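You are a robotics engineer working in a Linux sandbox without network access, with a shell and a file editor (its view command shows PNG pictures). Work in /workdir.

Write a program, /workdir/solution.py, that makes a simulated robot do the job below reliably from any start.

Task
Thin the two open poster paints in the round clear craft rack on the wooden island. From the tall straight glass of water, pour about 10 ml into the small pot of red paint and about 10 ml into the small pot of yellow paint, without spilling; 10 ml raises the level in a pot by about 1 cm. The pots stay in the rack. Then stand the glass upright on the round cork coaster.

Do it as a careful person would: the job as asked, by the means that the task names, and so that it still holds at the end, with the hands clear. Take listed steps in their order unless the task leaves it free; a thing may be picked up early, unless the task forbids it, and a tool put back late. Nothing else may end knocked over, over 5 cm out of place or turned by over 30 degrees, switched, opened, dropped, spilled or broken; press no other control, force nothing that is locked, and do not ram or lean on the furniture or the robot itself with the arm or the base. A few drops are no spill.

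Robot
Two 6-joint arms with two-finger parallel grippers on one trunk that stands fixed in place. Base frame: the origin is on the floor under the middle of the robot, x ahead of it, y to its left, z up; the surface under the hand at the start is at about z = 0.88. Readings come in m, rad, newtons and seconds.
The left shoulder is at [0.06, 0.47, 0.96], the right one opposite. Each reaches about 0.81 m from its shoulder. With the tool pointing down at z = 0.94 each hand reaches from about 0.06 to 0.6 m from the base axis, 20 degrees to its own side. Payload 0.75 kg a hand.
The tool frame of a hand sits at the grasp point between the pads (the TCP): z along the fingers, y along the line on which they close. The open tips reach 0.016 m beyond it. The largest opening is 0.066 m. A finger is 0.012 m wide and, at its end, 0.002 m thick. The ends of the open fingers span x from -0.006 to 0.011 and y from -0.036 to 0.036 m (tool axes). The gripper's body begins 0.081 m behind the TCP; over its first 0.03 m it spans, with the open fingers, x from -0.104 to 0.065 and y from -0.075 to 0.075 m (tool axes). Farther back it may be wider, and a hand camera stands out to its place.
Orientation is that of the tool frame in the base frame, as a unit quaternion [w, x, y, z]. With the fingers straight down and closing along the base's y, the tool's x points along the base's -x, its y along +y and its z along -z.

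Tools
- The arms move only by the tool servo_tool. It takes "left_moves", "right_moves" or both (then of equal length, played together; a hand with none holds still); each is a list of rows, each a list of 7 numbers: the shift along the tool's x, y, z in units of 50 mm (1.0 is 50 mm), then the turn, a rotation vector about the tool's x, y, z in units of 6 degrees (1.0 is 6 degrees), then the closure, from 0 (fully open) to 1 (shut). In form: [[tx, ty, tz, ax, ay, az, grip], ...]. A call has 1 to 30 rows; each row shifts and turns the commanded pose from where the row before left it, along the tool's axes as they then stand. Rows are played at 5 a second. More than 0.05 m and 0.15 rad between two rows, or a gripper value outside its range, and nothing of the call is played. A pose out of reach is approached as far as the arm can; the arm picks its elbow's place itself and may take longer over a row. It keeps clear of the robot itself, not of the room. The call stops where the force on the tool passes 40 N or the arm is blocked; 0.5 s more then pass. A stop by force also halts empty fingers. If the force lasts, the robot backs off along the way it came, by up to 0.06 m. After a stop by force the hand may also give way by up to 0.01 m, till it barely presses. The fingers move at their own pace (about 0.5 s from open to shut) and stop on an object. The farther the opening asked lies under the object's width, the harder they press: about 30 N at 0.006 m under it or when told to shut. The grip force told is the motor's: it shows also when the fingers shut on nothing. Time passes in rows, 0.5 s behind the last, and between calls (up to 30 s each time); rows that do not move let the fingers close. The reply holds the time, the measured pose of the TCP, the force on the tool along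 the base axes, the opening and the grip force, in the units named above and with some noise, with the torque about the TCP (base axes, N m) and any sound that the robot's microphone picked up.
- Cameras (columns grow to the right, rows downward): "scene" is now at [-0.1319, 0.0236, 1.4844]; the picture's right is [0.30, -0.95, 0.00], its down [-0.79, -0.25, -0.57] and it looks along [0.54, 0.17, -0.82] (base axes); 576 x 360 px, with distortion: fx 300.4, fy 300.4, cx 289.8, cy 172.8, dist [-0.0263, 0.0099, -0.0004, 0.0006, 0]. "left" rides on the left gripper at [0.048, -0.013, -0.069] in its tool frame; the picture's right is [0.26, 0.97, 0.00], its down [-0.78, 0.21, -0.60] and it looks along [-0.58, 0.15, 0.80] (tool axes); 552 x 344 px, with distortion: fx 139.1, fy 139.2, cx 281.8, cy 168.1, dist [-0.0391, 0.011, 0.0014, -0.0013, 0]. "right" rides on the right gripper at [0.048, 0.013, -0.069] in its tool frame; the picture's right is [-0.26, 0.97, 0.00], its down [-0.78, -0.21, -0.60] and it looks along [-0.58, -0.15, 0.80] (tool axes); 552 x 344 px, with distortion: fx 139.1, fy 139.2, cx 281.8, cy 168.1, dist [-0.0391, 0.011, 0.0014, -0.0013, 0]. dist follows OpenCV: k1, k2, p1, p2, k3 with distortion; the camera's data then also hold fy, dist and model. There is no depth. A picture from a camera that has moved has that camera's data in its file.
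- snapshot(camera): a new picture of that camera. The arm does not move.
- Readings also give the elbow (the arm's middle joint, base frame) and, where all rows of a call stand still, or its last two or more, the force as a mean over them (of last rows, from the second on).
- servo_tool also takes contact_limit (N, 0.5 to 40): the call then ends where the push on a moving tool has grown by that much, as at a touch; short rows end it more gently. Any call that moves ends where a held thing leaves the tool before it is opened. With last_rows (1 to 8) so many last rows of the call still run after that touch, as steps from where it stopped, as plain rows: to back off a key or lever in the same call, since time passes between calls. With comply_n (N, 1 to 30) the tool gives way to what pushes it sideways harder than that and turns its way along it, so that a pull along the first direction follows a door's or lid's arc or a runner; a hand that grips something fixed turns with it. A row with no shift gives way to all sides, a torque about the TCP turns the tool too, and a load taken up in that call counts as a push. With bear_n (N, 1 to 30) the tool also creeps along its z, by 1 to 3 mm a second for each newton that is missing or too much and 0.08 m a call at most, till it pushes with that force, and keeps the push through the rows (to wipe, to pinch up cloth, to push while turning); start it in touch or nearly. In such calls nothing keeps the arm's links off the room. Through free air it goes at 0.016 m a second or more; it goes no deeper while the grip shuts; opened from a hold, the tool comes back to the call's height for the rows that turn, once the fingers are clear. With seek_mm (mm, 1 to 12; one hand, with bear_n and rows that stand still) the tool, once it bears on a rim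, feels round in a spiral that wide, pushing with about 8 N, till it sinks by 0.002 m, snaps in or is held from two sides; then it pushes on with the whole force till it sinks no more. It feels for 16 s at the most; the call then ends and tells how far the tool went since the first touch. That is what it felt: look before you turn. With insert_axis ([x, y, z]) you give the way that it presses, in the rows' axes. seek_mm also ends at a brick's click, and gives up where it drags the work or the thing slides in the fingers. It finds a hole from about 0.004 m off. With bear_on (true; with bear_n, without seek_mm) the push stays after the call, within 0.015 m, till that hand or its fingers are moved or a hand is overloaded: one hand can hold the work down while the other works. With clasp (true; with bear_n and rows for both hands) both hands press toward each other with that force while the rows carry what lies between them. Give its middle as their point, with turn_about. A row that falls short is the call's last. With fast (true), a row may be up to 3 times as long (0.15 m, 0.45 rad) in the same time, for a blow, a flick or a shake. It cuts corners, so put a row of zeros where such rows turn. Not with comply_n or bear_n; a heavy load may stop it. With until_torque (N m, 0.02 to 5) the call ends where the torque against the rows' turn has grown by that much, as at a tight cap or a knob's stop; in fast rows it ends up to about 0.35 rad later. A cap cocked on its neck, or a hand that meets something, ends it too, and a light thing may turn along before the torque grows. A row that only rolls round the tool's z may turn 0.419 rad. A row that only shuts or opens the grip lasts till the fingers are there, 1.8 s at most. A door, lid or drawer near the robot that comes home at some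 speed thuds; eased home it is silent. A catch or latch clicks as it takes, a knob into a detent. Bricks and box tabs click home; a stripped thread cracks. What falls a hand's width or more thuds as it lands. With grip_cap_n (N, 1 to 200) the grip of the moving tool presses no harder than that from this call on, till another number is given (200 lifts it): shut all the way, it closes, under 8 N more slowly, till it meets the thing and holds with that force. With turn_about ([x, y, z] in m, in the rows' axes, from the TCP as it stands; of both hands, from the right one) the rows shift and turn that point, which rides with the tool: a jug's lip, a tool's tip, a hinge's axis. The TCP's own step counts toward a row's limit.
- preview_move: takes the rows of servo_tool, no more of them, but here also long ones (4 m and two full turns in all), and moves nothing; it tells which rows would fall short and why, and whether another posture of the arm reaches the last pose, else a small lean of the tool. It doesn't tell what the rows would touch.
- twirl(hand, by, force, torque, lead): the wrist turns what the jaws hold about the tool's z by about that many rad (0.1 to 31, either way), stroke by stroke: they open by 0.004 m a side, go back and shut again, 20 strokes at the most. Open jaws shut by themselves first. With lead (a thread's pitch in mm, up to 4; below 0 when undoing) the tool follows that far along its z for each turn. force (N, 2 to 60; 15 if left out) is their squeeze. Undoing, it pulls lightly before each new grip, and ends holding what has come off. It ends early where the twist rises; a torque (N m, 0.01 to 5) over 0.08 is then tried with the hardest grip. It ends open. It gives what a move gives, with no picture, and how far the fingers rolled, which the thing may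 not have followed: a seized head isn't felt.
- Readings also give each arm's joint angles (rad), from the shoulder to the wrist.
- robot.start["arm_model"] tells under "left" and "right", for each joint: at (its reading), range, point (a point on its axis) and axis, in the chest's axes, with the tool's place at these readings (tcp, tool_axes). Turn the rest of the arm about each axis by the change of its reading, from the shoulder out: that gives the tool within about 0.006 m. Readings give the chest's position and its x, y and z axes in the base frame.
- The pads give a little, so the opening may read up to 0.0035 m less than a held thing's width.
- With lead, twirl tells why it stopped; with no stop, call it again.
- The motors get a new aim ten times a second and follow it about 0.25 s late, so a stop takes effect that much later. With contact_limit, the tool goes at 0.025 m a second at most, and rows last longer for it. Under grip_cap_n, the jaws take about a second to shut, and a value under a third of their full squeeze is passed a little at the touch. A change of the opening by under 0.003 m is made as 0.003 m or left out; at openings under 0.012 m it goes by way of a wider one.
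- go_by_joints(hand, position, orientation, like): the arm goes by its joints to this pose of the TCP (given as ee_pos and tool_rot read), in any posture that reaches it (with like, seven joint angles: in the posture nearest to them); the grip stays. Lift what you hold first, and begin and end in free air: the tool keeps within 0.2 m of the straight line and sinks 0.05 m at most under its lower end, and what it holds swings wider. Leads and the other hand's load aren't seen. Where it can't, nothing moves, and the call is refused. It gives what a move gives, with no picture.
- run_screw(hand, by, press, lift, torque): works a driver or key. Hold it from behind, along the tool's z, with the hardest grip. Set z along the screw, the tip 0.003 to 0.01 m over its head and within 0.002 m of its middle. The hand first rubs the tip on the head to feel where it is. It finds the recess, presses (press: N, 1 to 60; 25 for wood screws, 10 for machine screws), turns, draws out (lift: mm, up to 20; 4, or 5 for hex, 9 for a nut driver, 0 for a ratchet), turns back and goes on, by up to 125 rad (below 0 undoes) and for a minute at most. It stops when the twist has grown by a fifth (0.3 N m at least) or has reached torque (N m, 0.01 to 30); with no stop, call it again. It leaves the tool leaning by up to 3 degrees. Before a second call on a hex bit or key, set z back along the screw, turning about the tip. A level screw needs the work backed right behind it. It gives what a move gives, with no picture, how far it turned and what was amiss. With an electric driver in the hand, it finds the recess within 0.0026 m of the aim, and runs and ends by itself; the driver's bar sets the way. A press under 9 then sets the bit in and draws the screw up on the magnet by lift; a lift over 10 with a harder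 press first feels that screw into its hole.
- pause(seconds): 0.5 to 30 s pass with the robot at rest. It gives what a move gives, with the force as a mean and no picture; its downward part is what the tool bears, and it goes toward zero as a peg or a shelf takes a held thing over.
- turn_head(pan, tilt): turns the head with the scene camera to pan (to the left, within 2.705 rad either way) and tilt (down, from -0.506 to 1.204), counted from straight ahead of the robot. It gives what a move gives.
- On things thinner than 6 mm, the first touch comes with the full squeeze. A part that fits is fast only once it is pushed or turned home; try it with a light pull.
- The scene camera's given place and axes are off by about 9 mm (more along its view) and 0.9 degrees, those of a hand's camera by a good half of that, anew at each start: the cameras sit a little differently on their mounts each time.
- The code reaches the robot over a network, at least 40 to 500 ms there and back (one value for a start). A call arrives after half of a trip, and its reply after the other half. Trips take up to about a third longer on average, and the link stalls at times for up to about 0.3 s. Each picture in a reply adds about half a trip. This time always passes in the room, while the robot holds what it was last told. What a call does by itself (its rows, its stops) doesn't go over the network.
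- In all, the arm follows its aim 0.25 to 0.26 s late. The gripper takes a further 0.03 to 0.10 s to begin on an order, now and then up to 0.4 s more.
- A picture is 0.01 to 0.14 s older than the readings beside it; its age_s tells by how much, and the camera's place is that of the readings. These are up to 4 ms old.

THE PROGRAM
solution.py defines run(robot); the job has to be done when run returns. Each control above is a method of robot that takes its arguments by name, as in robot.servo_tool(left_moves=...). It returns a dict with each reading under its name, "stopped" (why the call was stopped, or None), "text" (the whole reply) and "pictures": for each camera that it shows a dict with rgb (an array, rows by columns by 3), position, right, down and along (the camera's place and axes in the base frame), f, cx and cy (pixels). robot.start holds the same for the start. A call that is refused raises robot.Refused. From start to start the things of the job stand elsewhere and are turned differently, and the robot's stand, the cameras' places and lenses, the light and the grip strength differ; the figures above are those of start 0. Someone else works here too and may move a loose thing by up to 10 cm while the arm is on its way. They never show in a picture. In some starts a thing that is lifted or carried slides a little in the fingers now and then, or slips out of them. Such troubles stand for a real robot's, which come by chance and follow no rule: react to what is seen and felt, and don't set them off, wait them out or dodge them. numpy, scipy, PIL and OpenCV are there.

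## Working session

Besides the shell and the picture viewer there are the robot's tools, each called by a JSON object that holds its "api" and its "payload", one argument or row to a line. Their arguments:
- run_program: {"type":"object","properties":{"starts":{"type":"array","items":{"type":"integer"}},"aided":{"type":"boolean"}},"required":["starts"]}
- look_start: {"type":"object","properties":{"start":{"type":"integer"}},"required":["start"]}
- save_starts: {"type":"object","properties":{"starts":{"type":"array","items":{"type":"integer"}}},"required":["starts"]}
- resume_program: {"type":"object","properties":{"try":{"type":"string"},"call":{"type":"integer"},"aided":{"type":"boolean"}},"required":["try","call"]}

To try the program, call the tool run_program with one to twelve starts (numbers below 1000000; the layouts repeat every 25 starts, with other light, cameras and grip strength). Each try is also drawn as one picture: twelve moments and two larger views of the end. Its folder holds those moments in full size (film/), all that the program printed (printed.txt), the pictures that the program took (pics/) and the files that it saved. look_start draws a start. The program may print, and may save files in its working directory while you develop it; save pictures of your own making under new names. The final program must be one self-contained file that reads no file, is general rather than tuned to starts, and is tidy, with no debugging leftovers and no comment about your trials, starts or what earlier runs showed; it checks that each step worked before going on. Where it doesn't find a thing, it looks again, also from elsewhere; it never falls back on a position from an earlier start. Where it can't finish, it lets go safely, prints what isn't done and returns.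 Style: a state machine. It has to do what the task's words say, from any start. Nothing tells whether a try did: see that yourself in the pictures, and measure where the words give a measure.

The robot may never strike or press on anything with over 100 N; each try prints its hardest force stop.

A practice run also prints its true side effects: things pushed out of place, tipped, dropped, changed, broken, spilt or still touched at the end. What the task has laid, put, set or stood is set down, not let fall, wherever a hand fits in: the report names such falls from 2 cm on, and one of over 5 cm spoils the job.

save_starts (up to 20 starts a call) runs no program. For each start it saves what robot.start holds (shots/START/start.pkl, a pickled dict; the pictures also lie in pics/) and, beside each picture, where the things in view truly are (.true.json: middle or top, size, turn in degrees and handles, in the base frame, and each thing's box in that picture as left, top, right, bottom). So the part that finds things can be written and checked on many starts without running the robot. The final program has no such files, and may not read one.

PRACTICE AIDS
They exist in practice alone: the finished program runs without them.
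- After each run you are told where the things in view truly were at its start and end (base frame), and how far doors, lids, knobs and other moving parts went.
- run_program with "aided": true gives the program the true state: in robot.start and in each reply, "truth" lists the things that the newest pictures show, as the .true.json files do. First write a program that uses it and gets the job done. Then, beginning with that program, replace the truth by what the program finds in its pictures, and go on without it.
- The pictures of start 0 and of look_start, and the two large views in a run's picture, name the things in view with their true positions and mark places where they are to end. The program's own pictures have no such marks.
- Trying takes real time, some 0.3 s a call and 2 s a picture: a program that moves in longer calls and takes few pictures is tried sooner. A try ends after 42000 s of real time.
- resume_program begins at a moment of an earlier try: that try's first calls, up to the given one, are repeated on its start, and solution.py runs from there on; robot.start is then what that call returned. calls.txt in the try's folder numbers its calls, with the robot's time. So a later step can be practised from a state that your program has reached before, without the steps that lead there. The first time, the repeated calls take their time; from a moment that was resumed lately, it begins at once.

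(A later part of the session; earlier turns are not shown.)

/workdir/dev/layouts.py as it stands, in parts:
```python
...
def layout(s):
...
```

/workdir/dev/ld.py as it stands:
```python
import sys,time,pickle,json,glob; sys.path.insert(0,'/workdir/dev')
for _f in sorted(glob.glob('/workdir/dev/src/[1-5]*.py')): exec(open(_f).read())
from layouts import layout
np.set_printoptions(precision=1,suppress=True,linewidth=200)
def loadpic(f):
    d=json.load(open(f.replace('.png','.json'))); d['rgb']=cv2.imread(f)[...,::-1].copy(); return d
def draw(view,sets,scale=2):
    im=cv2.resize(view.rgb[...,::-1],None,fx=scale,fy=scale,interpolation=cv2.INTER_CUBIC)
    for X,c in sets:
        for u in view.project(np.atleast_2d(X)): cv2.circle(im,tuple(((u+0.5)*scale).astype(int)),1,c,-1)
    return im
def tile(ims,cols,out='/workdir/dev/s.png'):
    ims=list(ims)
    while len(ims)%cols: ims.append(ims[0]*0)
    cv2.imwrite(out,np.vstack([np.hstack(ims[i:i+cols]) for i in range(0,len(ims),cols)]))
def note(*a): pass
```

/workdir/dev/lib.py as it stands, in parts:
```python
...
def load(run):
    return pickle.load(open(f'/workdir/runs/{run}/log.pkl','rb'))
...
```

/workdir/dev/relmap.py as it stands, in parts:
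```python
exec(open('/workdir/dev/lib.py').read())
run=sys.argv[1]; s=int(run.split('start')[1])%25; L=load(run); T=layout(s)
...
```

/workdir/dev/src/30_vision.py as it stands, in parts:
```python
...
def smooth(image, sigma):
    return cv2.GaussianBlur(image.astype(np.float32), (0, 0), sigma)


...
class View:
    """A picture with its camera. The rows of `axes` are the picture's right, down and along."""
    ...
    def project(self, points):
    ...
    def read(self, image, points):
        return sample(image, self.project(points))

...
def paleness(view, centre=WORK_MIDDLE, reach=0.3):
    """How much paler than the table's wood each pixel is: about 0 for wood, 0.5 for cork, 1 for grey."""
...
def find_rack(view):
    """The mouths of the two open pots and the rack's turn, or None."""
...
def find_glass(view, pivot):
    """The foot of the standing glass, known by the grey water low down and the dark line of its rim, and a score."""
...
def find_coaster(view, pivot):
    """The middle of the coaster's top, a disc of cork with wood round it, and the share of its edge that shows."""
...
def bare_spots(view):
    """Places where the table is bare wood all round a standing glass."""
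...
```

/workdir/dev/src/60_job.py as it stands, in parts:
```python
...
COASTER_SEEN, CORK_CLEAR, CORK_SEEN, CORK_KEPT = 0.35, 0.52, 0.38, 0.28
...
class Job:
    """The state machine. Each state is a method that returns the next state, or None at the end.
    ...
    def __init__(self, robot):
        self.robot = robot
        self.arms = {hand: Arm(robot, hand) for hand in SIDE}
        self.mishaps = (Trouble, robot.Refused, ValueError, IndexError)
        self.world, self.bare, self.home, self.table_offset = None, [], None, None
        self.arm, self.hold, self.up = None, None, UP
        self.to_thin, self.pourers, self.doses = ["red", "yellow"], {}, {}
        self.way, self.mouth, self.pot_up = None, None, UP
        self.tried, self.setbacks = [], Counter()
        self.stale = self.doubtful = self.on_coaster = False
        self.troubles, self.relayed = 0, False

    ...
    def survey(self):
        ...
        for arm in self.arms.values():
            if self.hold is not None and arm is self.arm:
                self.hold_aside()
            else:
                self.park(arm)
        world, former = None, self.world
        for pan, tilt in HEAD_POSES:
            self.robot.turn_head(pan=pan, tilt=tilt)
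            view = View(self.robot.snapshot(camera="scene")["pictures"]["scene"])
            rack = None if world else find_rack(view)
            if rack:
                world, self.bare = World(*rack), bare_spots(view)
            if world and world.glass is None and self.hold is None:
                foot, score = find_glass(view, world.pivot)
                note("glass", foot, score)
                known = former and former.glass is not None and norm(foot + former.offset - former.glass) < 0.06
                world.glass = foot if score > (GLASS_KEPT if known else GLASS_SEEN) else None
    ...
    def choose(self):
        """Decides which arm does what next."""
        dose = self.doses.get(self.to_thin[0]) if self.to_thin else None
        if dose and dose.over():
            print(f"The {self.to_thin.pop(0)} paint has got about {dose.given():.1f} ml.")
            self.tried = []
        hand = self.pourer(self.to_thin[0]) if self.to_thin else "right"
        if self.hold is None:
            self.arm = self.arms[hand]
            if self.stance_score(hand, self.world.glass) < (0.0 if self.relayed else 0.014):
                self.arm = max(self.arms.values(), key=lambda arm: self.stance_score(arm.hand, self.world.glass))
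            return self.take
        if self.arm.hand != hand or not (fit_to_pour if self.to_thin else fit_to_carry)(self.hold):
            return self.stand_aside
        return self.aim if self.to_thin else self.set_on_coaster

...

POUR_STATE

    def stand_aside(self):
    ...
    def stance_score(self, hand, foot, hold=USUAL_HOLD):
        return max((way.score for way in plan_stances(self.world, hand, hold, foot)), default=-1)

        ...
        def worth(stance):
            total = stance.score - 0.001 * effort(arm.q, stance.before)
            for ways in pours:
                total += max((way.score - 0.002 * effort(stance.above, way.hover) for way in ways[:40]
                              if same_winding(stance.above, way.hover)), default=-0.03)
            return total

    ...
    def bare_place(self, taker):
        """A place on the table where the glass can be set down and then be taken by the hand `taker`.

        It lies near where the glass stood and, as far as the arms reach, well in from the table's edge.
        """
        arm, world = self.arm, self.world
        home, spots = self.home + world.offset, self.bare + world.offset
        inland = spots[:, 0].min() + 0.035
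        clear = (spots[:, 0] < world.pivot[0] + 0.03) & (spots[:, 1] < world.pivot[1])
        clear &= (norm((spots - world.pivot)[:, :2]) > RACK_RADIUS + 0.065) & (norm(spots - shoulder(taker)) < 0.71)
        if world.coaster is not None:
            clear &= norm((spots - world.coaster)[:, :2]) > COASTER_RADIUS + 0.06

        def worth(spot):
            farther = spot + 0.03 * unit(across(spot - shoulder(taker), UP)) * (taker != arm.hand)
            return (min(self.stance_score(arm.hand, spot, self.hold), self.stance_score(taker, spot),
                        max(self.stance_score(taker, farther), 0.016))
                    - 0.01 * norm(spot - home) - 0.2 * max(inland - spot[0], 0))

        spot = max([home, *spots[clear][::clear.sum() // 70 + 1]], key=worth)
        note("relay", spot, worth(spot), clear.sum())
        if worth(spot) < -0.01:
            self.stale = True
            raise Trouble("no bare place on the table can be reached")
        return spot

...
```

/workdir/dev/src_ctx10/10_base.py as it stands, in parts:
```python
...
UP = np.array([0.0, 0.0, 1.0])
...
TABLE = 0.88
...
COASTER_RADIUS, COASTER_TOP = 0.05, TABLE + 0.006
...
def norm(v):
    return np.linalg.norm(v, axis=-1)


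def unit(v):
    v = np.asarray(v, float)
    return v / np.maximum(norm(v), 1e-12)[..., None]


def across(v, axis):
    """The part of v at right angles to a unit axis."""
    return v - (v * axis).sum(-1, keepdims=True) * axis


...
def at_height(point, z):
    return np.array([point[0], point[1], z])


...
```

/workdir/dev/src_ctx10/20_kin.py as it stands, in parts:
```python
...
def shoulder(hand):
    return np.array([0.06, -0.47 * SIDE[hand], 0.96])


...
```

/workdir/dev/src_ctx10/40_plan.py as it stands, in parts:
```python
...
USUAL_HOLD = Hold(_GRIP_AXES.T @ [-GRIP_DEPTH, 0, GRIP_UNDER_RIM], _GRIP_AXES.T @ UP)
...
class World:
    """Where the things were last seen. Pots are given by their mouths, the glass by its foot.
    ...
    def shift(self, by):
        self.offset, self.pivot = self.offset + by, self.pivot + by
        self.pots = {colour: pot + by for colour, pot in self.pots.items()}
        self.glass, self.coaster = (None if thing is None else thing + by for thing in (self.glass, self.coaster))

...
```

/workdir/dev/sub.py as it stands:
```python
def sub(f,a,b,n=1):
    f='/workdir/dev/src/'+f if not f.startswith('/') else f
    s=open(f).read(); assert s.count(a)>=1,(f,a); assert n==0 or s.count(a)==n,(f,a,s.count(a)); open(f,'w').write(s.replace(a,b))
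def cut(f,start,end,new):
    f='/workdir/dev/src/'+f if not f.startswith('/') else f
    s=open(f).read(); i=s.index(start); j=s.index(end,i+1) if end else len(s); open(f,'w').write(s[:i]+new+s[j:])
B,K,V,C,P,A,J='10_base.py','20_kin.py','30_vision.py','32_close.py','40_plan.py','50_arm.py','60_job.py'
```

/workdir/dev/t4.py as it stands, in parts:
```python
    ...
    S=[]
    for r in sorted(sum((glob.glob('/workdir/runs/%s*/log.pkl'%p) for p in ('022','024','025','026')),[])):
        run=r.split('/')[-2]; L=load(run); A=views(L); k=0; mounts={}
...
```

```bash
cd /workdir/dev; python - <<'E'
exec(open('sub.py').read())
sub(J,"        inland = spots[:, 0].min() + 0.035\n","        inland = spots[:, 0].min(initial=home[0] + 0.03) + 0.035\n")
sub(J,"self.world, self.bare, self.home, self.table_offset = None, [], None, None","self.world = self.bare = self.home = self.table_offset = None")
E
cat > baretest.py <<'E'
exec(open('/workdir/dev/lib.py').read()); exec(open('/workdir/dev/src/60_job.py').read().replace('POUR_STATE\n',''))
class H: 
    def __init__(s,h): s.hand=h
for r in sorted(sum((glob.glob('/workdir/runs/%s*/log.pkl'%p) for p in sys.argv[1:]),[])):
    run=r.split('/')[-2]; s=int(run.split('start')[1])%25; L=load(run); T=layout(s)
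    if not any(e[0]=='note' and e[1][0]=='relay' for e in L): continue
    v=View([e[2]['pictures']['scene'] for e in L if e[0]=='snapshot' and 'scene' in e[2]['pictures']][0])
    w=World(*find_rack(v)); w.glass=find_glass(v,w.pivot)[0]; c,sc=find_coaster(v,w.pivot); w.coaster=c if sc>COASTER_SEEN else None
    off=(T['glass']-w.glass)*[1,1,0]
    if norm(off)>0.05: off=(T['yellow']-w.pots['yellow'])*[1,1,0]
    j=Job.__new__(Job); j.world=w; j.bare=bare_spots(v); j.home=w.glass; w.shift(off); w.glass=None; j.hold=USUAL_HOLD; out=''
    xs=np.arange(0.15,0.6,0.002); edge=xs[np.argmax(v.read(paleness(v),np.column_stack([xs,xs*0+w.pivot[1]-0.19,xs*0+TABLE])-off)<0.2)]
    for a,t in(('right','left'),('left','right')):
        j.arm=H(a); t0=time.time(); N=[]; note=lambda *a:N.append(a)
        try: p=j.bare_place(t); out+=' | %s>%s %.3f %.3f edge %3.0f w %4.1f n %3d %.1fs'%(a[0],t[0],p[0],p[1],(p[0]-edge)*1e3,N[0][2]*1e3,N[0][3],time.time()-t0)
        except Trouble as e: out+=' | '+str(e)
    print(run,s,out,flush=True)
E
python baretest.py 024 026 027
```

```text
024_start100 0  | r>l 0.393 -0.059 edge 165 w 24.8 n 106 0.5s | l>r 0.393 -0.059 edge 165 w 24.8 n 201 0.6s
024_start102 2  | r>l 0.417 -0.068 edge  90 w 23.9 n  66 0.5s | l>r 0.417 -0.078 edge  90 w 23.8 n 223 0.5s
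024_start103 3  | r>l 0.343 -0.127 edge 113 w 23.0 n 116 0.4s | l>r 0.393 -0.127 edge 163 w 23.2 n 294 0.6s
024_start105 5  | r>l 0.327 -0.089 edge  99 w 24.8 n   9 0.1s | l>r 0.327 -0.089 edge  99 w 24.8 n  11 0.1s
024_start106 6  | r>l 0.430 -0.078 edge  64 w 18.2 n  22 0.1s | l>r 0.450 -0.088 edge  84 w 22.4 n  94 0.4s
024_start109 9  | r>l 0.330 -0.133 edge 104 w 23.3 n  58 0.4s | l>r 0.310 -0.153 edge  84 w 22.1 n 367 0.5s
024_start110 10  | r>l 0.437 -0.053 edge 161 w 23.9 n  75 0.3s | l>r 0.437 -0.053 edge 161 w 23.9 n 291 0.6s
024_start113 13  | r>l 0.335 -0.119 edge 151 w 23.9 n 295 0.5s | l>r 0.315 -0.139 edge 131 w 24.0 n 460 0.6s
024_start114 14  | r>l 0.343 -0.074 edge  65 w 19.0 n   7 0.1s | l>r 0.408 -0.128 edge 130 w 24.8 n 221 0.5s
024_start115 15  | r>l 0.326 -0.126 edge  96 w 24.0 n  62 0.5s | l>r 0.326 -0.156 edge  96 w 24.0 n 262 0.6s
024_start116 16  | r>l 0.324 -0.140 edge  94 w 23.8 n 142 0.5s | l>r 0.324 -0.160 edge  94 w 24.0 n 254 0.6s
026_start101 1  | r>l 0.360 -0.120 edge  88 w 23.0 n  50 0.4s | l>r 0.360 -0.130 edge  88 w 22.9 n 176 0.5s
026_start117 17  | r>l 0.330 -0.097 edge  96 w 23.9 n 104 0.5s | l>r 0.340 -0.097 edge 106 w 24.0 n 125 0.7s
026_start121 21  | r>l 0.374 -0.081 edge 148 w 23.6 n 171 0.5s | l>r 0.394 -0.081 edge 168 w 23.8 n 305 0.6s
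026_start122 22  | r>l 0.317 -0.101 edge  84 w 22.8 n  16 0.2s | l>r 0.317 -0.101 edge  84 w 22.8 n  18 0.2s
027_start124 24  | r>l 0.441 -0.027 edge 211 w 24.8 n 290 0.6s | l>r 0.441 -0.027 edge 211 w 24.8 n 338 0.7s
027_start125 0  | r>l 0.393 -0.059 edge 163 w 24.8 n 115 0.5s | l>r 0.393 -0.059 edge 163 w 24.8 n 215 0.6s
027_start127 2  | r>l 0.417 -0.070 edge  92 w 23.9 n  64 0.5s | l>r 0.427 -0.080 edge 102 w 23.7 n 227 0.5s
027_start128 3  | r>l 0.370 -0.115 edge 136 w 23.0 n 122 0.5s | l>r 0.380 -0.145 edge 146 w 23.3 n 316 0.6s
027_start130 5  | r>l 0.327 -0.089 edge  99 w 24.8 n   7 0.1s | l>r 0.327 -0.089 edge  99 w 24.8 n   7 0.1s
027_start131 6  | r>l 0.461 -0.096 edge  81 w 11.7 n  11 0.1s | l>r 0.461 -0.096 edge  81 w 20.5 n  66 0.6s
027_start135 10  | r>l 0.437 -0.053 edge 163 w 24.8 n  73 0.3s | l>r 0.437 -0.053 edge 163 w 24.8 n 311 0.6s
027_start138 13  | r>l 0.390 -0.104 edge 208 w 23.9 n 347 0.7s | l>r 0.300 -0.154 edge 118 w 23.9 n 550 0.7s
027_start139 14  | r>l 0.342 -0.077 edge  62 w 19.0 n   4 0.1s | l>r 0.408 -0.128 edge 128 w 24.8 n 240 0.6s
027_start140 15  | r>l 0.339 -0.113 edge 107 w 24.1 n  68 0.6s | l>r 0.329 -0.143 edge  97 w 24.0 n 281 0.5s
```

```bash
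cd /workdir/dev; python - <<'E'
exec(open('sub.py').read())
cut(J,"        def worth(spot):\n            farther","        spot = max([home",'''        def worth(spot):
            outward = unit(across(spot - shoulder(taker), UP)) * (1 + self.setbacks[taker])
            short = sum(self.stance_score(taker, spot + more * outward) < 0.01 for more in (0.012, 0.024, 0.036))
            return (min(self.stance_score(arm.hand, spot, self.hold), self.stance_score(taker, spot))
                    - 0.005 * short * (taker != arm.hand) - 0.2 * max(inland - spot[0], 0) - 0.01 * norm(spot - home))

''')
sub(J,"        if worth(spot) < -0.01:","        if worth(spot) < -0.025:")
sub(J,'''        It lies near where the glass stood and, as far as the arms reach, well in from the table's edge.
''','''        It lies near where the glass stood, well in from the table's edge and, since each arm has
        errors of its own, well within the other arm's reach: the more so if that arm has missed it before.
''')
sub(J,'''                self.arm = max(self.arms.values(), key=lambda arm: self.stance_score(arm.hand, self.world.glass))
''','''                self.arm = max(self.arms.values(), key=lambda arm: self.stance_score(arm.hand, self.world.glass))
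                self.setbacks[hand] += self.relayed
''')
sub('/workdir/dev/baretest.py',"j.hold=USUAL_HOLD;","j.hold=USUAL_HOLD; j.setbacks=Counter();")
E
python baretest.py 024 026 027
```

```text
024_start100 0  | r>l 0.393 -0.059 edge 165 w 24.8 n 106 0.7s | l>r 0.393 -0.059 edge 165 w 24.8 n 201 1.2s
024_start102 2  | r>l 0.417 -0.068 edge  90 w 23.9 n  66 0.7s | l>r 0.417 -0.078 edge  90 w 23.8 n 223 1.0s
024_start103 3  | r>l 0.353 -0.117 edge 123 w 22.9 n 116 0.6s | l>r 0.393 -0.127 edge 163 w 23.2 n 294 1.0s
024_start105 5  | r>l 0.327 -0.089 edge  99 w 24.8 n   9 0.1s | l>r 0.327 -0.089 edge  99 w 24.8 n  11 0.2s
024_start106 6  | r>l 0.430 -0.068 edge  64 w 18.2 n  22 0.2s | l>r 0.450 -0.088 edge  84 w 22.4 n  94 0.8s
024_start109 9  | r>l 0.320 -0.133 edge  94 w 23.2 n  58 0.5s | l>r 0.310 -0.153 edge  84 w 22.1 n 367 1.0s
024_start110 10  | r>l 0.437 -0.053 edge 161 w 23.9 n  75 0.4s | l>r 0.437 -0.053 edge 161 w 23.9 n 291 1.0s
024_start113 13  | r>l 0.335 -0.119 edge 151 w 23.9 n 295 0.8s | l>r 0.315 -0.139 edge 131 w 24.0 n 460 1.2s
024_start114 14  | r>l 0.343 -0.074 edge  65 w 19.0 n   7 0.1s | l>r 0.408 -0.128 edge 130 w 24.8 n 221 0.9s
024_start115 15  | r>l 0.326 -0.126 edge  96 w 24.0 n  62 0.7s | l>r 0.326 -0.156 edge  96 w 24.0 n 262 1.1s
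024_start116 16  | r>l 0.354 -0.110 edge 124 w 23.6 n 142 0.7s | l>r 0.324 -0.160 edge  94 w 24.0 n 254 1.0s
026_start101 1  | r>l 0.360 -0.050 edge  88 w 23.0 n  50 0.6s | l>r 0.360 -0.130 edge  88 w 22.9 n 176 1.0s
026_start117 17  | r>l 0.330 -0.097 edge  96 w 23.9 n 104 0.8s | l>r 0.340 -0.097 edge 106 w 24.0 n 125 1.1s
026_start121 21  | r>l 0.394 -0.091 edge 168 w 23.7 n 171 0.7s | l>r 0.394 -0.081 edge 168 w 23.8 n 305 1.0s
026_start122 22  | r>l 0.317 -0.101 edge  84 w 22.8 n  16 0.3s | l>r 0.317 -0.101 edge  84 w 22.8 n  18 0.3s
027_start124 24  | r>l 0.441 -0.027 edge 211 w 24.8 n 290 0.9s | l>r 0.441 -0.027 edge 211 w 24.8 n 338 1.0s
027_start125 0  | r>l 0.393 -0.059 edge 163 w 24.8 n 115 0.7s | l>r 0.393 -0.059 edge 163 w 24.8 n 215 0.9s
027_start127 2  | r>l 0.417 -0.070 edge  92 w 23.9 n  64 0.6s | l>r 0.427 -0.080 edge 102 w 23.7 n 227 0.9s
027_start128 3  | r>l 0.340 -0.125 edge 106 w 22.9 n 122 0.6s | l>r 0.380 -0.145 edge 146 w 23.3 n 316 1.0s
027_start130 5  | r>l 0.327 -0.089 edge  99 w 24.8 n   7 0.1s | l>r 0.327 -0.089 edge  99 w 24.8 n   7 0.2s
027_start131 6  | r>l 0.451 -0.086 edge  71 w  8.4 n  11 0.1s | l>r 0.461 -0.096 edge  81 w 20.5 n  66 1.0s
027_start135 10  | r>l 0.437 -0.053 edge 163 w 24.8 n  73 0.4s | l>r 0.437 -0.053 edge 163 w 24.8 n 311 1.0s
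027_start138 13  | r>l 0.310 -0.124 edge 128 w 23.8 n 347 0.9s | l>r 0.300 -0.154 edge 118 w 23.9 n 550 1.1s
027_start139 14  | r>l 0.342 -0.077 edge  62 w 19.0 n   4 0.1s | l>r 0.408 -0.128 edge 128 w 24.8 n 240 1.0s
027_start140 15  | r>l 0.339 -0.113 edge 107 w 24.1 n  68 0.7s | l>r 0.329 -0.143 edge  97 w 24.0 n 281 0.9s
```

```bash
cd /workdir; grep -E "coaster|STATE (survey|set_on)|TROUBLE" runs/027_start130/say.txt | cut -c1-150; grep -B8 -A6 "TROUBLE the left arm fell" runs/027_start125/say.txt | cut -c1-250
```

```text
   0.0    0 #2 STATE survey
  12.3   16 #11 coaster from head [0.706 0.391 0.886] 0.223
  14.5   20 #14 coaster from head [0.711 0.396 0.886] 0.273
  16.8   23 #17 coaster from head [0.711 0.39  0.886] 0.211
  18.8   26 #20 coaster from head [0.714 0.394 0.886] 0.258
  20.9   29 #23 coaster from head [0.699 0.39  0.886] 0.236
  38.2   52 #40 TROUBLE the glass may have been moved 
  38.2   52 #42 STATE survey
  54.2   71 #54 coaster from head [0.705 0.39  0.886] 0.221
  56.4   74 #57 coaster from head [0.711 0.396 0.886] 0.264
  58.5   77 #60 coaster from head [0.711 0.39  0.886] 0.217
  60.5   80 #63 coaster from head [0.712 0.396 0.886] 0.243
  62.6   83 #66 coaster from head [0.699 0.388 0.886] 0.236
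 125.3  223 #153 TROUBLE the glass slid in the fingers 
 213.1 1566 #335 STATE survey
 231.0 1597 #349 coaster from head [0.708 0.39  0.886] 0.232
 233.2 1602 #352 coaster from head [0.712 0.396 0.886] 0.26
 235.4 1606 #355 coaster from head [0.712 0.39  0.886] 0.215
 237.5 1611 #358 coaster from head [0.715 0.396 0.886] 0.244
 239.5 1616 #361 coaster from head [0.699 0.388 0.886] 0.235
 324.5 2944 #534 STATE set_on_coaster
 324.5 2944 #535 TROUBLE the coaster was not found 
 324.5 2946 #540 STATE survey
 337.1 2986 #551 coaster from head [0.708 0.39  0.886] 0.218
 339.2 2994 #554 coaster from head [0.712 0.396 0.886] 0.249
 341.4 3002 #557 coaster from head [ 0.558 -0.164  0.886] 0.31
 343.5 3008 #560 coaster from head [0.712 0.394 0.886] 0.235
 345.5 3016 #563 coaster from head [ 0.546 -0.161  0.886] 0.333
 345.5 3016 #565 STATE set_on_coaster
 345.5 3016 #566 TROUBLE the coaster was not found 
 345.5 3020 #571 STATE survey
 349.4 3030 #578 coaster from head [ 0.552 -0.161  0.886] 0.294
 351.4 3037 #581 coaster from head [0.711 0.396 0.886] 0.258
 353.7 3044 #584 coaster from head [ 0.558 -0.164  0.886] 0.371
 353.7 3044 #586 STATE set_on_coaster
 362.7 3068 #595 coaster [ 581.384 -156.564  907.452] 0.692
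 366.8 3079 #601 coaster [ 585.384 -160.314  907.452] 0.768
 378.7 3114 #629 coaster [ 587.134 -164.064  908.377] 0.764
 117.6  228 #195 play left 13 [ 1.316  0.539  1.271 -1.492  0.942 -1.484] [ 2.901 53.261 16.403  1.099 -8.176  7.581] 0.059 None
 117.6  229 #198 hold [ 37.097  -0.295 -11.643] [ 56.063  -0.171 -11.822] 0.627
 117.6  229 #199 STATE choose
 117.6  229 #200 STATE aim
 117.6  230 #201 way 12.0 -75.0 0.015 -1.0 6.318
 117.6  230 #202 route left [ 1.316  0.539  1.271 -1.492  0.942 -1.484] [array([ 1.302,  0.357,  1.384, -1.691,  0.566, -1.373]), array([ 0.624, -0.301,  1.743, -1.632, -0.634, -1.22 ]), array([ 0.063, -0.603,  2.485, -1.822, -1.37 , -0.851])]
 121.7  238 #204 play left 9 [ 1.299  0.36   1.37  -1.686  0.574 -1.382] [  2.052  55.068 -10.587  13.914   0.113 -11.666] 0.058 None
 124.8  245 #206 play left 22 [ 0.986  0.047  1.557 -1.82   0.016 -1.148] [ 363.691  379.844 -196.892 -181.633  650.073   60.498] 0.058 None
 124.8  245 #207 TROUBLE the left arm fell short of its aim 
 124.8  245 #208 STATE recover
 124.8  247 #211 hold [ 33.538  -0.357 -16.2  ] [ 55.578  -0.083 -13.926] 0.682
 124.8  247 #212 STATE choose
 124.8  247 #213 STATE aim
 124.8  248 #214 way 20.0 -70.0 0.018 -1.0 4.282
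 124.8  248 #215 route left [ 0.986  0.047  1.557 -1.82   0.016 -1.148] [array([ 0.7  , -0.333,  1.887, -1.798, -0.423, -0.683]), array([ 0.222, -0.69 ,  2.467, -1.905, -1.131, -0.62 ])]
```

```bash
cd /workdir/dev; cat > co1.py <<'E'
exec(open('/workdir/dev/lib.py').read())
L=load('027_start130'); T=layout(5); S=[View(e[2]['pictures']['scene']) for e in L if e[0]=='snapshot' and 'scene' in e[2]['pictures']]; ims=[]
for k in (0,1,10,11,15,17,19,22):
    v=S[k]; u=v.project(at_height(T['coaster'],COASTER_TOP)+[-.028,-.012,0]).astype(int); x,y=u; pale=smooth(paleness(v),0.7)
    a=v.rgb[y-45:y+45,x-55:x+55,::-1]; b=cv2.applyColorMap(np.clip(pale[y-45:y+45,x-55:x+55]*200+40,0,255).astype(np.uint8),cv2.COLORMAP_JET)
    ims+= [cv2.resize(i,None,fx=4,fy=4,interpolation=cv2.INTER_CUBIC) for i in (a,b)]
tile(ims,4)
E
python co1.py
```

```text
(no output)
```

View /workdir/dev/s.png

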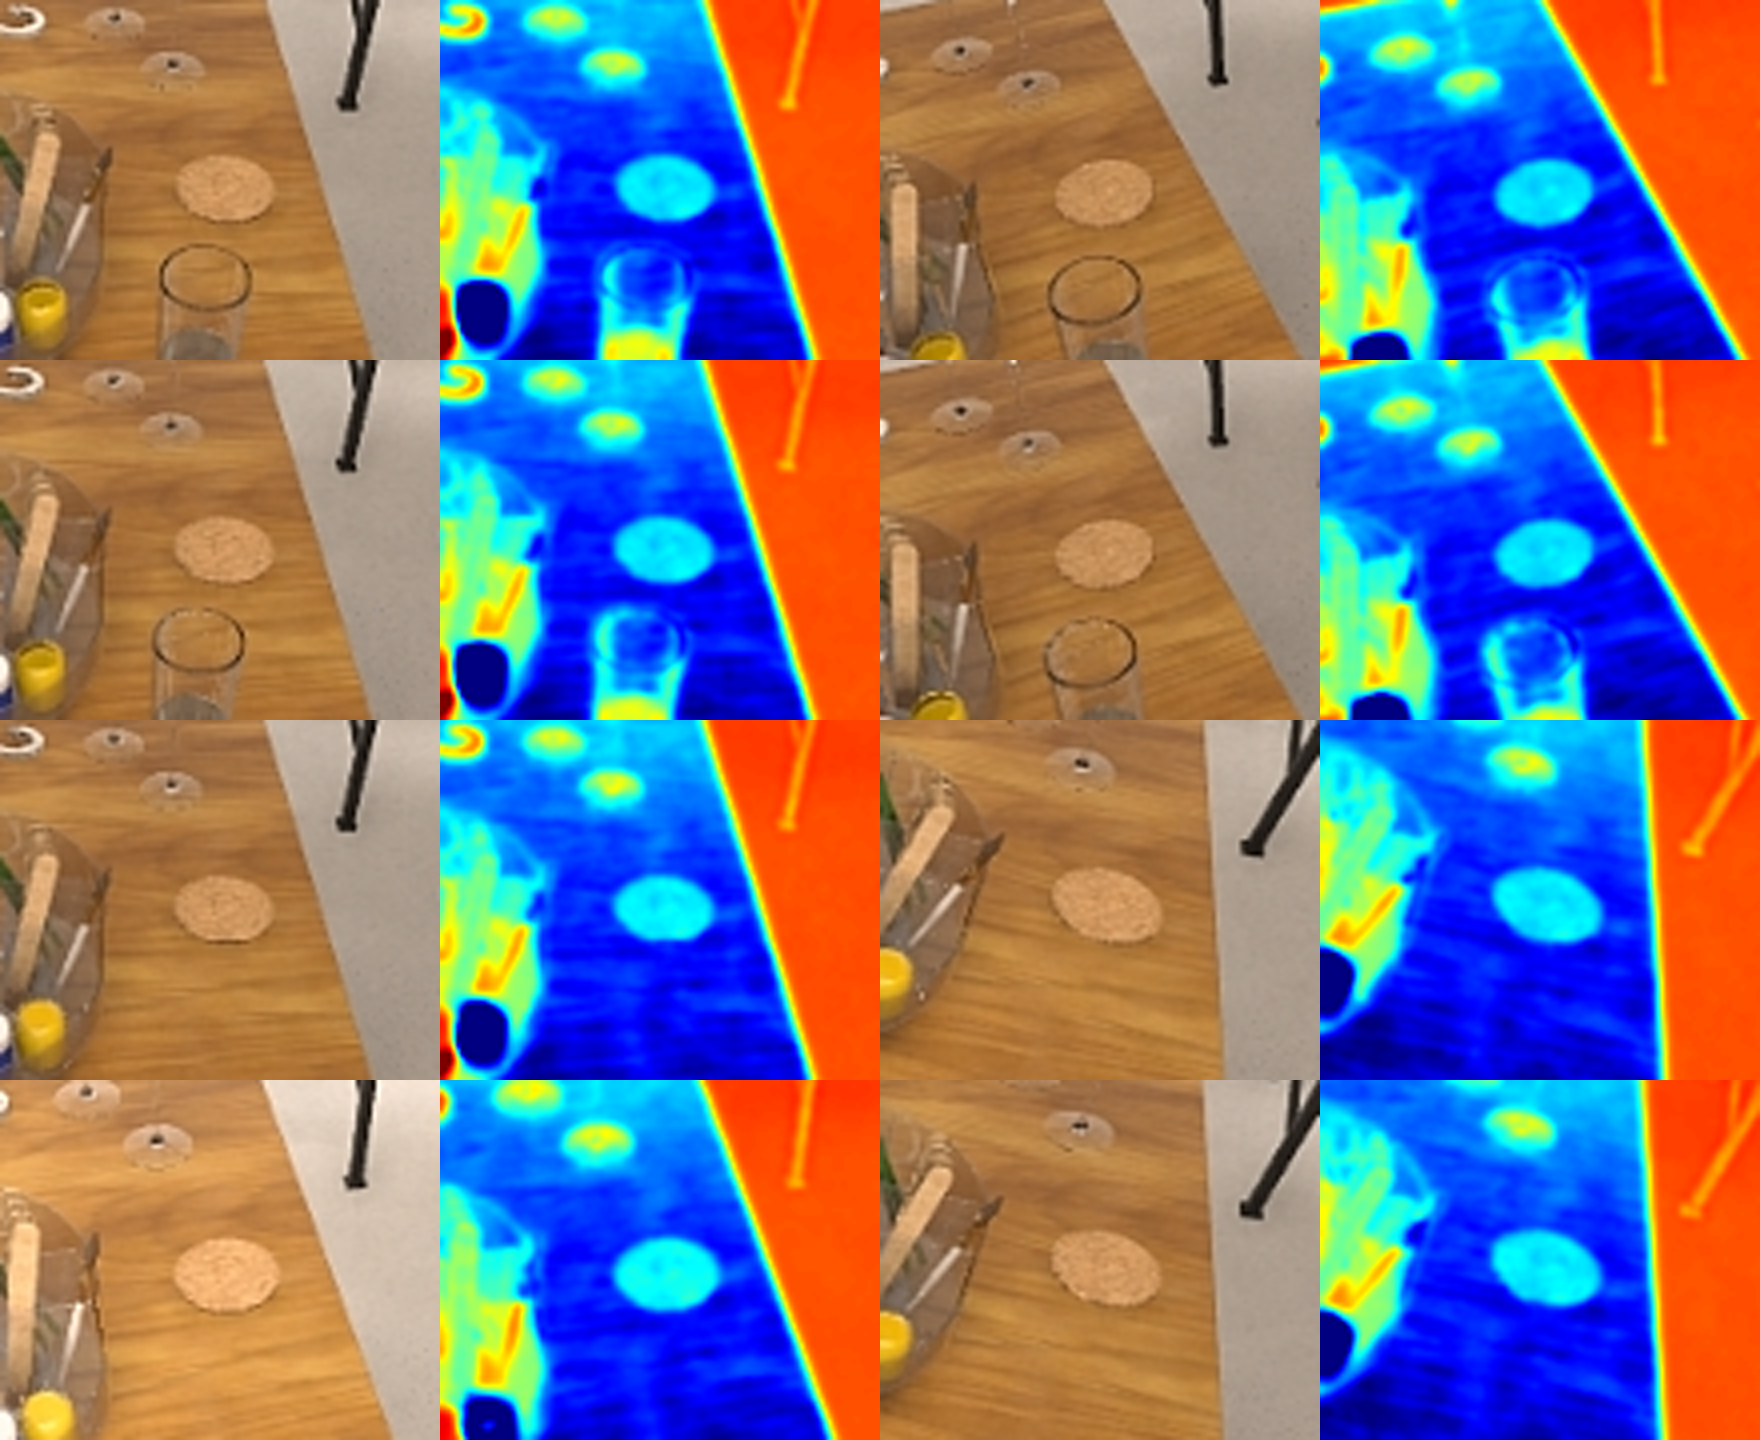

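```bash
cd /workdir/dev && wc -l src/*.py pour_wet.txt && cat src/30_vision.py
```

```text
  105 src/10_base.py
   70 src/20_kin.py
  191 src/30_vision.py
  279 src/32_close.py
  260 src/40_plan.py
   86 src/45_dose.py
  136 src/50_arm.py
  563 src/60_job.py
   34 pour_wet.txt
 1724 total
# ---------------------------------------------------------------- cameras

def sample(image, uv):
    """Values of a picture at fractional pixel places."""
    if image.ndim == 3:
        return np.stack([sample(image[..., c], uv) for c in range(image.shape[2])], -1)
    return map_coordinates(image, [uv[..., 1], uv[..., 0]], order=1, mode="nearest")


def smooth(image, sigma):
    return cv2.GaussianBlur(image.astype(np.float32), (0, 0), sigma)


def peaks(profiles, offsets):
    """Place and height of the highest point of each profile, finer than the samples."""
    i = np.clip(profiles.argmax(1), 1, len(offsets) - 2)
    a, b, c = (profiles[np.arange(len(profiles)), i + k] for k in (-1, 0, 1))
    fraction = np.clip(0.5 * (a - c) / np.minimum(a - 2 * b + c, -1e-9), -1, 1)
    return offsets[i] + (offsets[1] - offsets[0]) * fraction, b


class View:
    """A picture with its camera. The rows of `axes` are the picture's right, down and along."""

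    def __init__(self, picture, place=None, axes=None, hidden=None):
        self.picture, self.rgb, self.hidden = picture, picture["rgb"], hidden
        self.place = np.array(picture["position"], float) if place is None else place
        self.axes = np.array([picture[k] for k in ("right", "down", "along")], float) if axes is None else axes

    def moved(self, shift, rotation):
        return View(self.picture, self.place + shift, self.axes @ turn(rotation).T)

    def behind(self, mask):
        return View(self.picture, self.place, self.axes, np.maximum(self.hidden, mask))

    def project(self, points):
        p = self.picture
        d = (points - self.place) @ self.axes.T
        x, y = (np.clip(d[..., i] / np.maximum(d[..., 2], 1e-3), -2.5, 2.5) for i in (0, 1))
        k1, k2, p1, p2 = p["dist"][:4]
        r2 = x * x + y * y
        k = 1 + k1 * r2 + k2 * r2 * r2
        return np.stack([p["cx"] + p["f"] * (x * k + 2 * p1 * x * y + p2 * (r2 + 2 * x * x)),
                         p["cy"] + p["fy"] * (y * k + p1 * (r2 + 2 * y * y) + 2 * p2 * x * y)], -1)

    def shows(self, points, border=2):
        uv = self.project(points)
        inside = ((uv > border) & (uv < np.array(self.rgb.shape[1::-1]) - 1 - border)).all(-1)
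        return inside if self.hidden is None else inside & (sample(self.hidden, uv) < 0.5)

    def read(self, image, points):
        return sample(image, self.project(points))

    def normals(self, points, tangents):
        """Pixel places of points on a curve, and the curve's normals in the picture."""
        uv = self.project(points)
        t = unit(self.project(points + 1e-4 * tangents) - uv)
        return uv, np.stack([t[..., 1], -t[..., 0]], -1)


def best_spot(score, centre, reach, step):
    """The spot on a level plane round `centre` that scores highest, searched coarsely and then finely."""
    for half, spacing in ((reach, step), (step, step / 4)):
        dx, dy = (np.arange(-r, r + spacing / 2, spacing) for r in np.broadcast_to(half, 2))
        spots = centre + grid(dx, dy, [0.0])
        scores = np.concatenate([score(part) for part in np.array_split(spots, len(spots) // 2000 + 1)])
        centre = spots[scores.argmax()]
    return centre, scores.max()


def ring(radius, count=24):
    return circle(np.zeros(3), UP, radius, count)[0]


# ---------------------------------------------------------------- finding things on the table

WORK_MIDDLE, WORK_REACH = np.array([0.48, -0.05, TABLE]), (0.32, 0.48)


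def paintness(rgb, colour):
    """How much each pixel has the colour of a paint, from 0 to 1."""
    r, g, b = np.moveaxis(rgb.astype(np.float32), -1, 0)
    excess = r - g - np.maximum(g - b, 0) if colour == "red" else g - b - 1.5 * np.abs(0.86 * r - g)
    return np.clip(excess / (r + 15), 0, 1)


def paleness(view, centre=WORK_MIDDLE, reach=0.3):
    """How much paler than the table's wood each pixel is: about 0 for wood, 0.5 for cork, 1 for grey."""
    r, g, b = np.moveaxis(smooth(view.rgb, 0.7) + 6, -1, 0)
    blueness = np.log(b / r)
    spots = centre + grid(*[np.linspace(-reach, reach, 40)] * 2, [0.0])
    values = view.read(blueness, spots[view.shows(spots)])
    wood = np.median(values[values < np.percentile(values, 10) + 0.35])
    return (blueness - wood) / max(-wood, 0.5)


def find_pot(view, colour, centre, reach):
    paint = smooth(paintness(view.rgb, colour), 0.6)
    inside, outside = np.vstack([ring(0.016, 12), ring(0.008, 4)]), ring(0.027)
    outside = outside[outside @ unit(across(centre - view.place, UP)) > -0.01]
    spot, score = best_spot(lambda s: view.read(paint, s[:, None] + inside).mean(1)
                            - view.read(paint, s[:, None] + outside).mean(1),
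                            at_height(centre, POT_TOP - 0.004), reach, 0.006)
    return at_height(spot, POT_TOP), score


def find_rack_yaw(view, yellow):
    """The rack's turn, from the white lids of the closed pots beside the yellow one, and how clearly they show."""
    rgb = smooth(view.rgb, 0.6)
    white = rgb.min(2) / np.percentile(rgb.min(2), 99)
    trials = grid(np.arange(-40, 40.1, 1) * DEG, *[np.arange(-0.003, 0.0031, 0.0015)] * 2)
    lids = (RACK_LIDS - RACK_YELLOW) @ np.swapaxes(about(2, trials[:, 0]), 1, 2) + at_height(yellow, LID_TOP)
    lids[..., :2] += trials[:, None, 1:]
    contrast = view.read(white, lids[:, :, None] + ring(0.0165)) - view.read(white, lids[:, :, None] + ring(0.0225))
    scores = contrast.mean((1, 2))
    return trials[scores.argmax(), 0], scores.max()


def find_rack(view):
    """The mouths of the two open pots and the rack's turn, or None."""
    red, red_score = find_pot(view, "red", WORK_MIDDLE, WORK_REACH)
    yellow, yellow_score = find_pot(view, "yellow", red, 0.18)
    if min(red_score, yellow_score) < 0.2 or not 0.1 < norm(red - yellow) < 0.18:
        return None
    yaw, lid_score = find_rack_yaw(view, yellow)
    note("rack", red_score, yellow_score, lid_score, yaw)
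    return ({"red": red, "yellow": yellow}, yaw) if lid_score > 0.1 else None


def find_glass(view, pivot):
    """The foot of the standing glass, known by the grey water low down and the dark line of its rim, and a score."""
    pale = np.clip(paleness(view) / 0.5, 0, 1)
    light = np.log(smooth(view.rgb.mean(2), 0.6) + 20)
    rim, tangents = circle(GLASS_HEIGHT * UP, UP, RIM_RADIUS, 20)
    arc = heading(np.linspace(-1.2, 1.2, 5))

    def zone(feet, radius, low, high):
        """Paleness on the near arc, the two sides and the far arc of a piece of upright cylinder."""
        away = unit(across(feet - view.place, UP))
        frames = np.stack([away, np.cross(UP, away), np.broadcast_to(UP, away.shape)], 1)
        side = np.outer(np.linspace(0.008, 0.04, 5), UP)
        outline = np.vstack([low * UP - radius * arc, side + [0, radius, 0], side - [0, radius, 0],
                             high * UP + radius * arc])
        return view.read(pale, feet[:, None] + outline @ frames).reshape(len(feet), 4, -1).mean(2)

    def rim_line(feet):
        uv, n = view.normals(feet[:, None] + rim, tangents)
        flanks = np.minimum(sample(light, uv + 2 * n), sample(light, uv - 2 * n))
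        return np.tanh((flanks - sample(light, uv)) / 0.06).mean(1)

    def score(feet):
        inside, outside = zone(feet, 0.022, 0.008, 0.038), zone(feet, 0.038, 0.0, 0.06)
        scores = 0.5 * (inside.mean(1) + inside.min(1)) - outside.mean(1)
        scores *= view.shows(feet + 0.03 * UP) & (norm((feet - pivot)[:, :2]) > RACK_RADIUS + 0.02)
        likely = scores > 0.25
        lines = [rim_line(feet[likely] + shift) for shift in grid(*[(-0.002, 0.002)] * 2, (-0.006, 0, 0.006))]
        scores[likely] += 0.3 * np.max(lines, 0)
        return scores

    return best_spot(score, WORK_MIDDLE, WORK_REACH, 0.005)


def water_shows(view, rim, axis):
    """Whether there is grey water where a glass with this rim would have it."""
    points = circle(rim - (GLASS_HEIGHT - 0.03) * axis, axis, 0.015, 12)[0]
    return np.median(view.read(paleness(view, at_height(rim, TABLE)), points)) > 0.25


def find_coaster(view, pivot):
    """The middle of the coaster's top, a disc of cork with wood round it, and the share of its edge that shows."""
    pale = smooth(paleness(view), 0.7)
    cork = np.clip(pale / 0.25, 0, 1) * np.clip((0.85 - pale) / 0.2, 0, 1)
    wood = np.clip(1 - pale / 0.25, 0, 1)

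    def score(spots):
        middle, edge, beyond = (spots[:, None] + ring(r, 32) for r in (0.03, 0.046, 0.055))
        fits = view.read(cork, edge) * view.read(wood, beyond) * (1 - view.read(wood, middle))
        share = ((fits - view.read(wood, edge)) * (view.shows(beyond) & view.shows(edge))).mean(1)
        return share * (norm((spots - pivot)[:, :2]) > RACK_RADIUS + 0.02)

    return best_spot(score, at_height(WORK_MIDDLE, COASTER_TOP), WORK_REACH, 0.006)


def bare_spots(view):
    """Places where the table is bare wood all round a standing glass."""
    wood = (paleness(view) < 0.2).astype(np.float32)
    spots = grid(np.arange(0.2, 0.66, 0.01), np.arange(-0.36, 0.3, 0.01), [TABLE])
    points = spots[:, None] + np.vstack([ring(0.02, 6), ring(0.04, 12), ring(0.056)])
    return spots[((view.read(wood, points) > 0.5) & view.shows(points)).all(1)]
```

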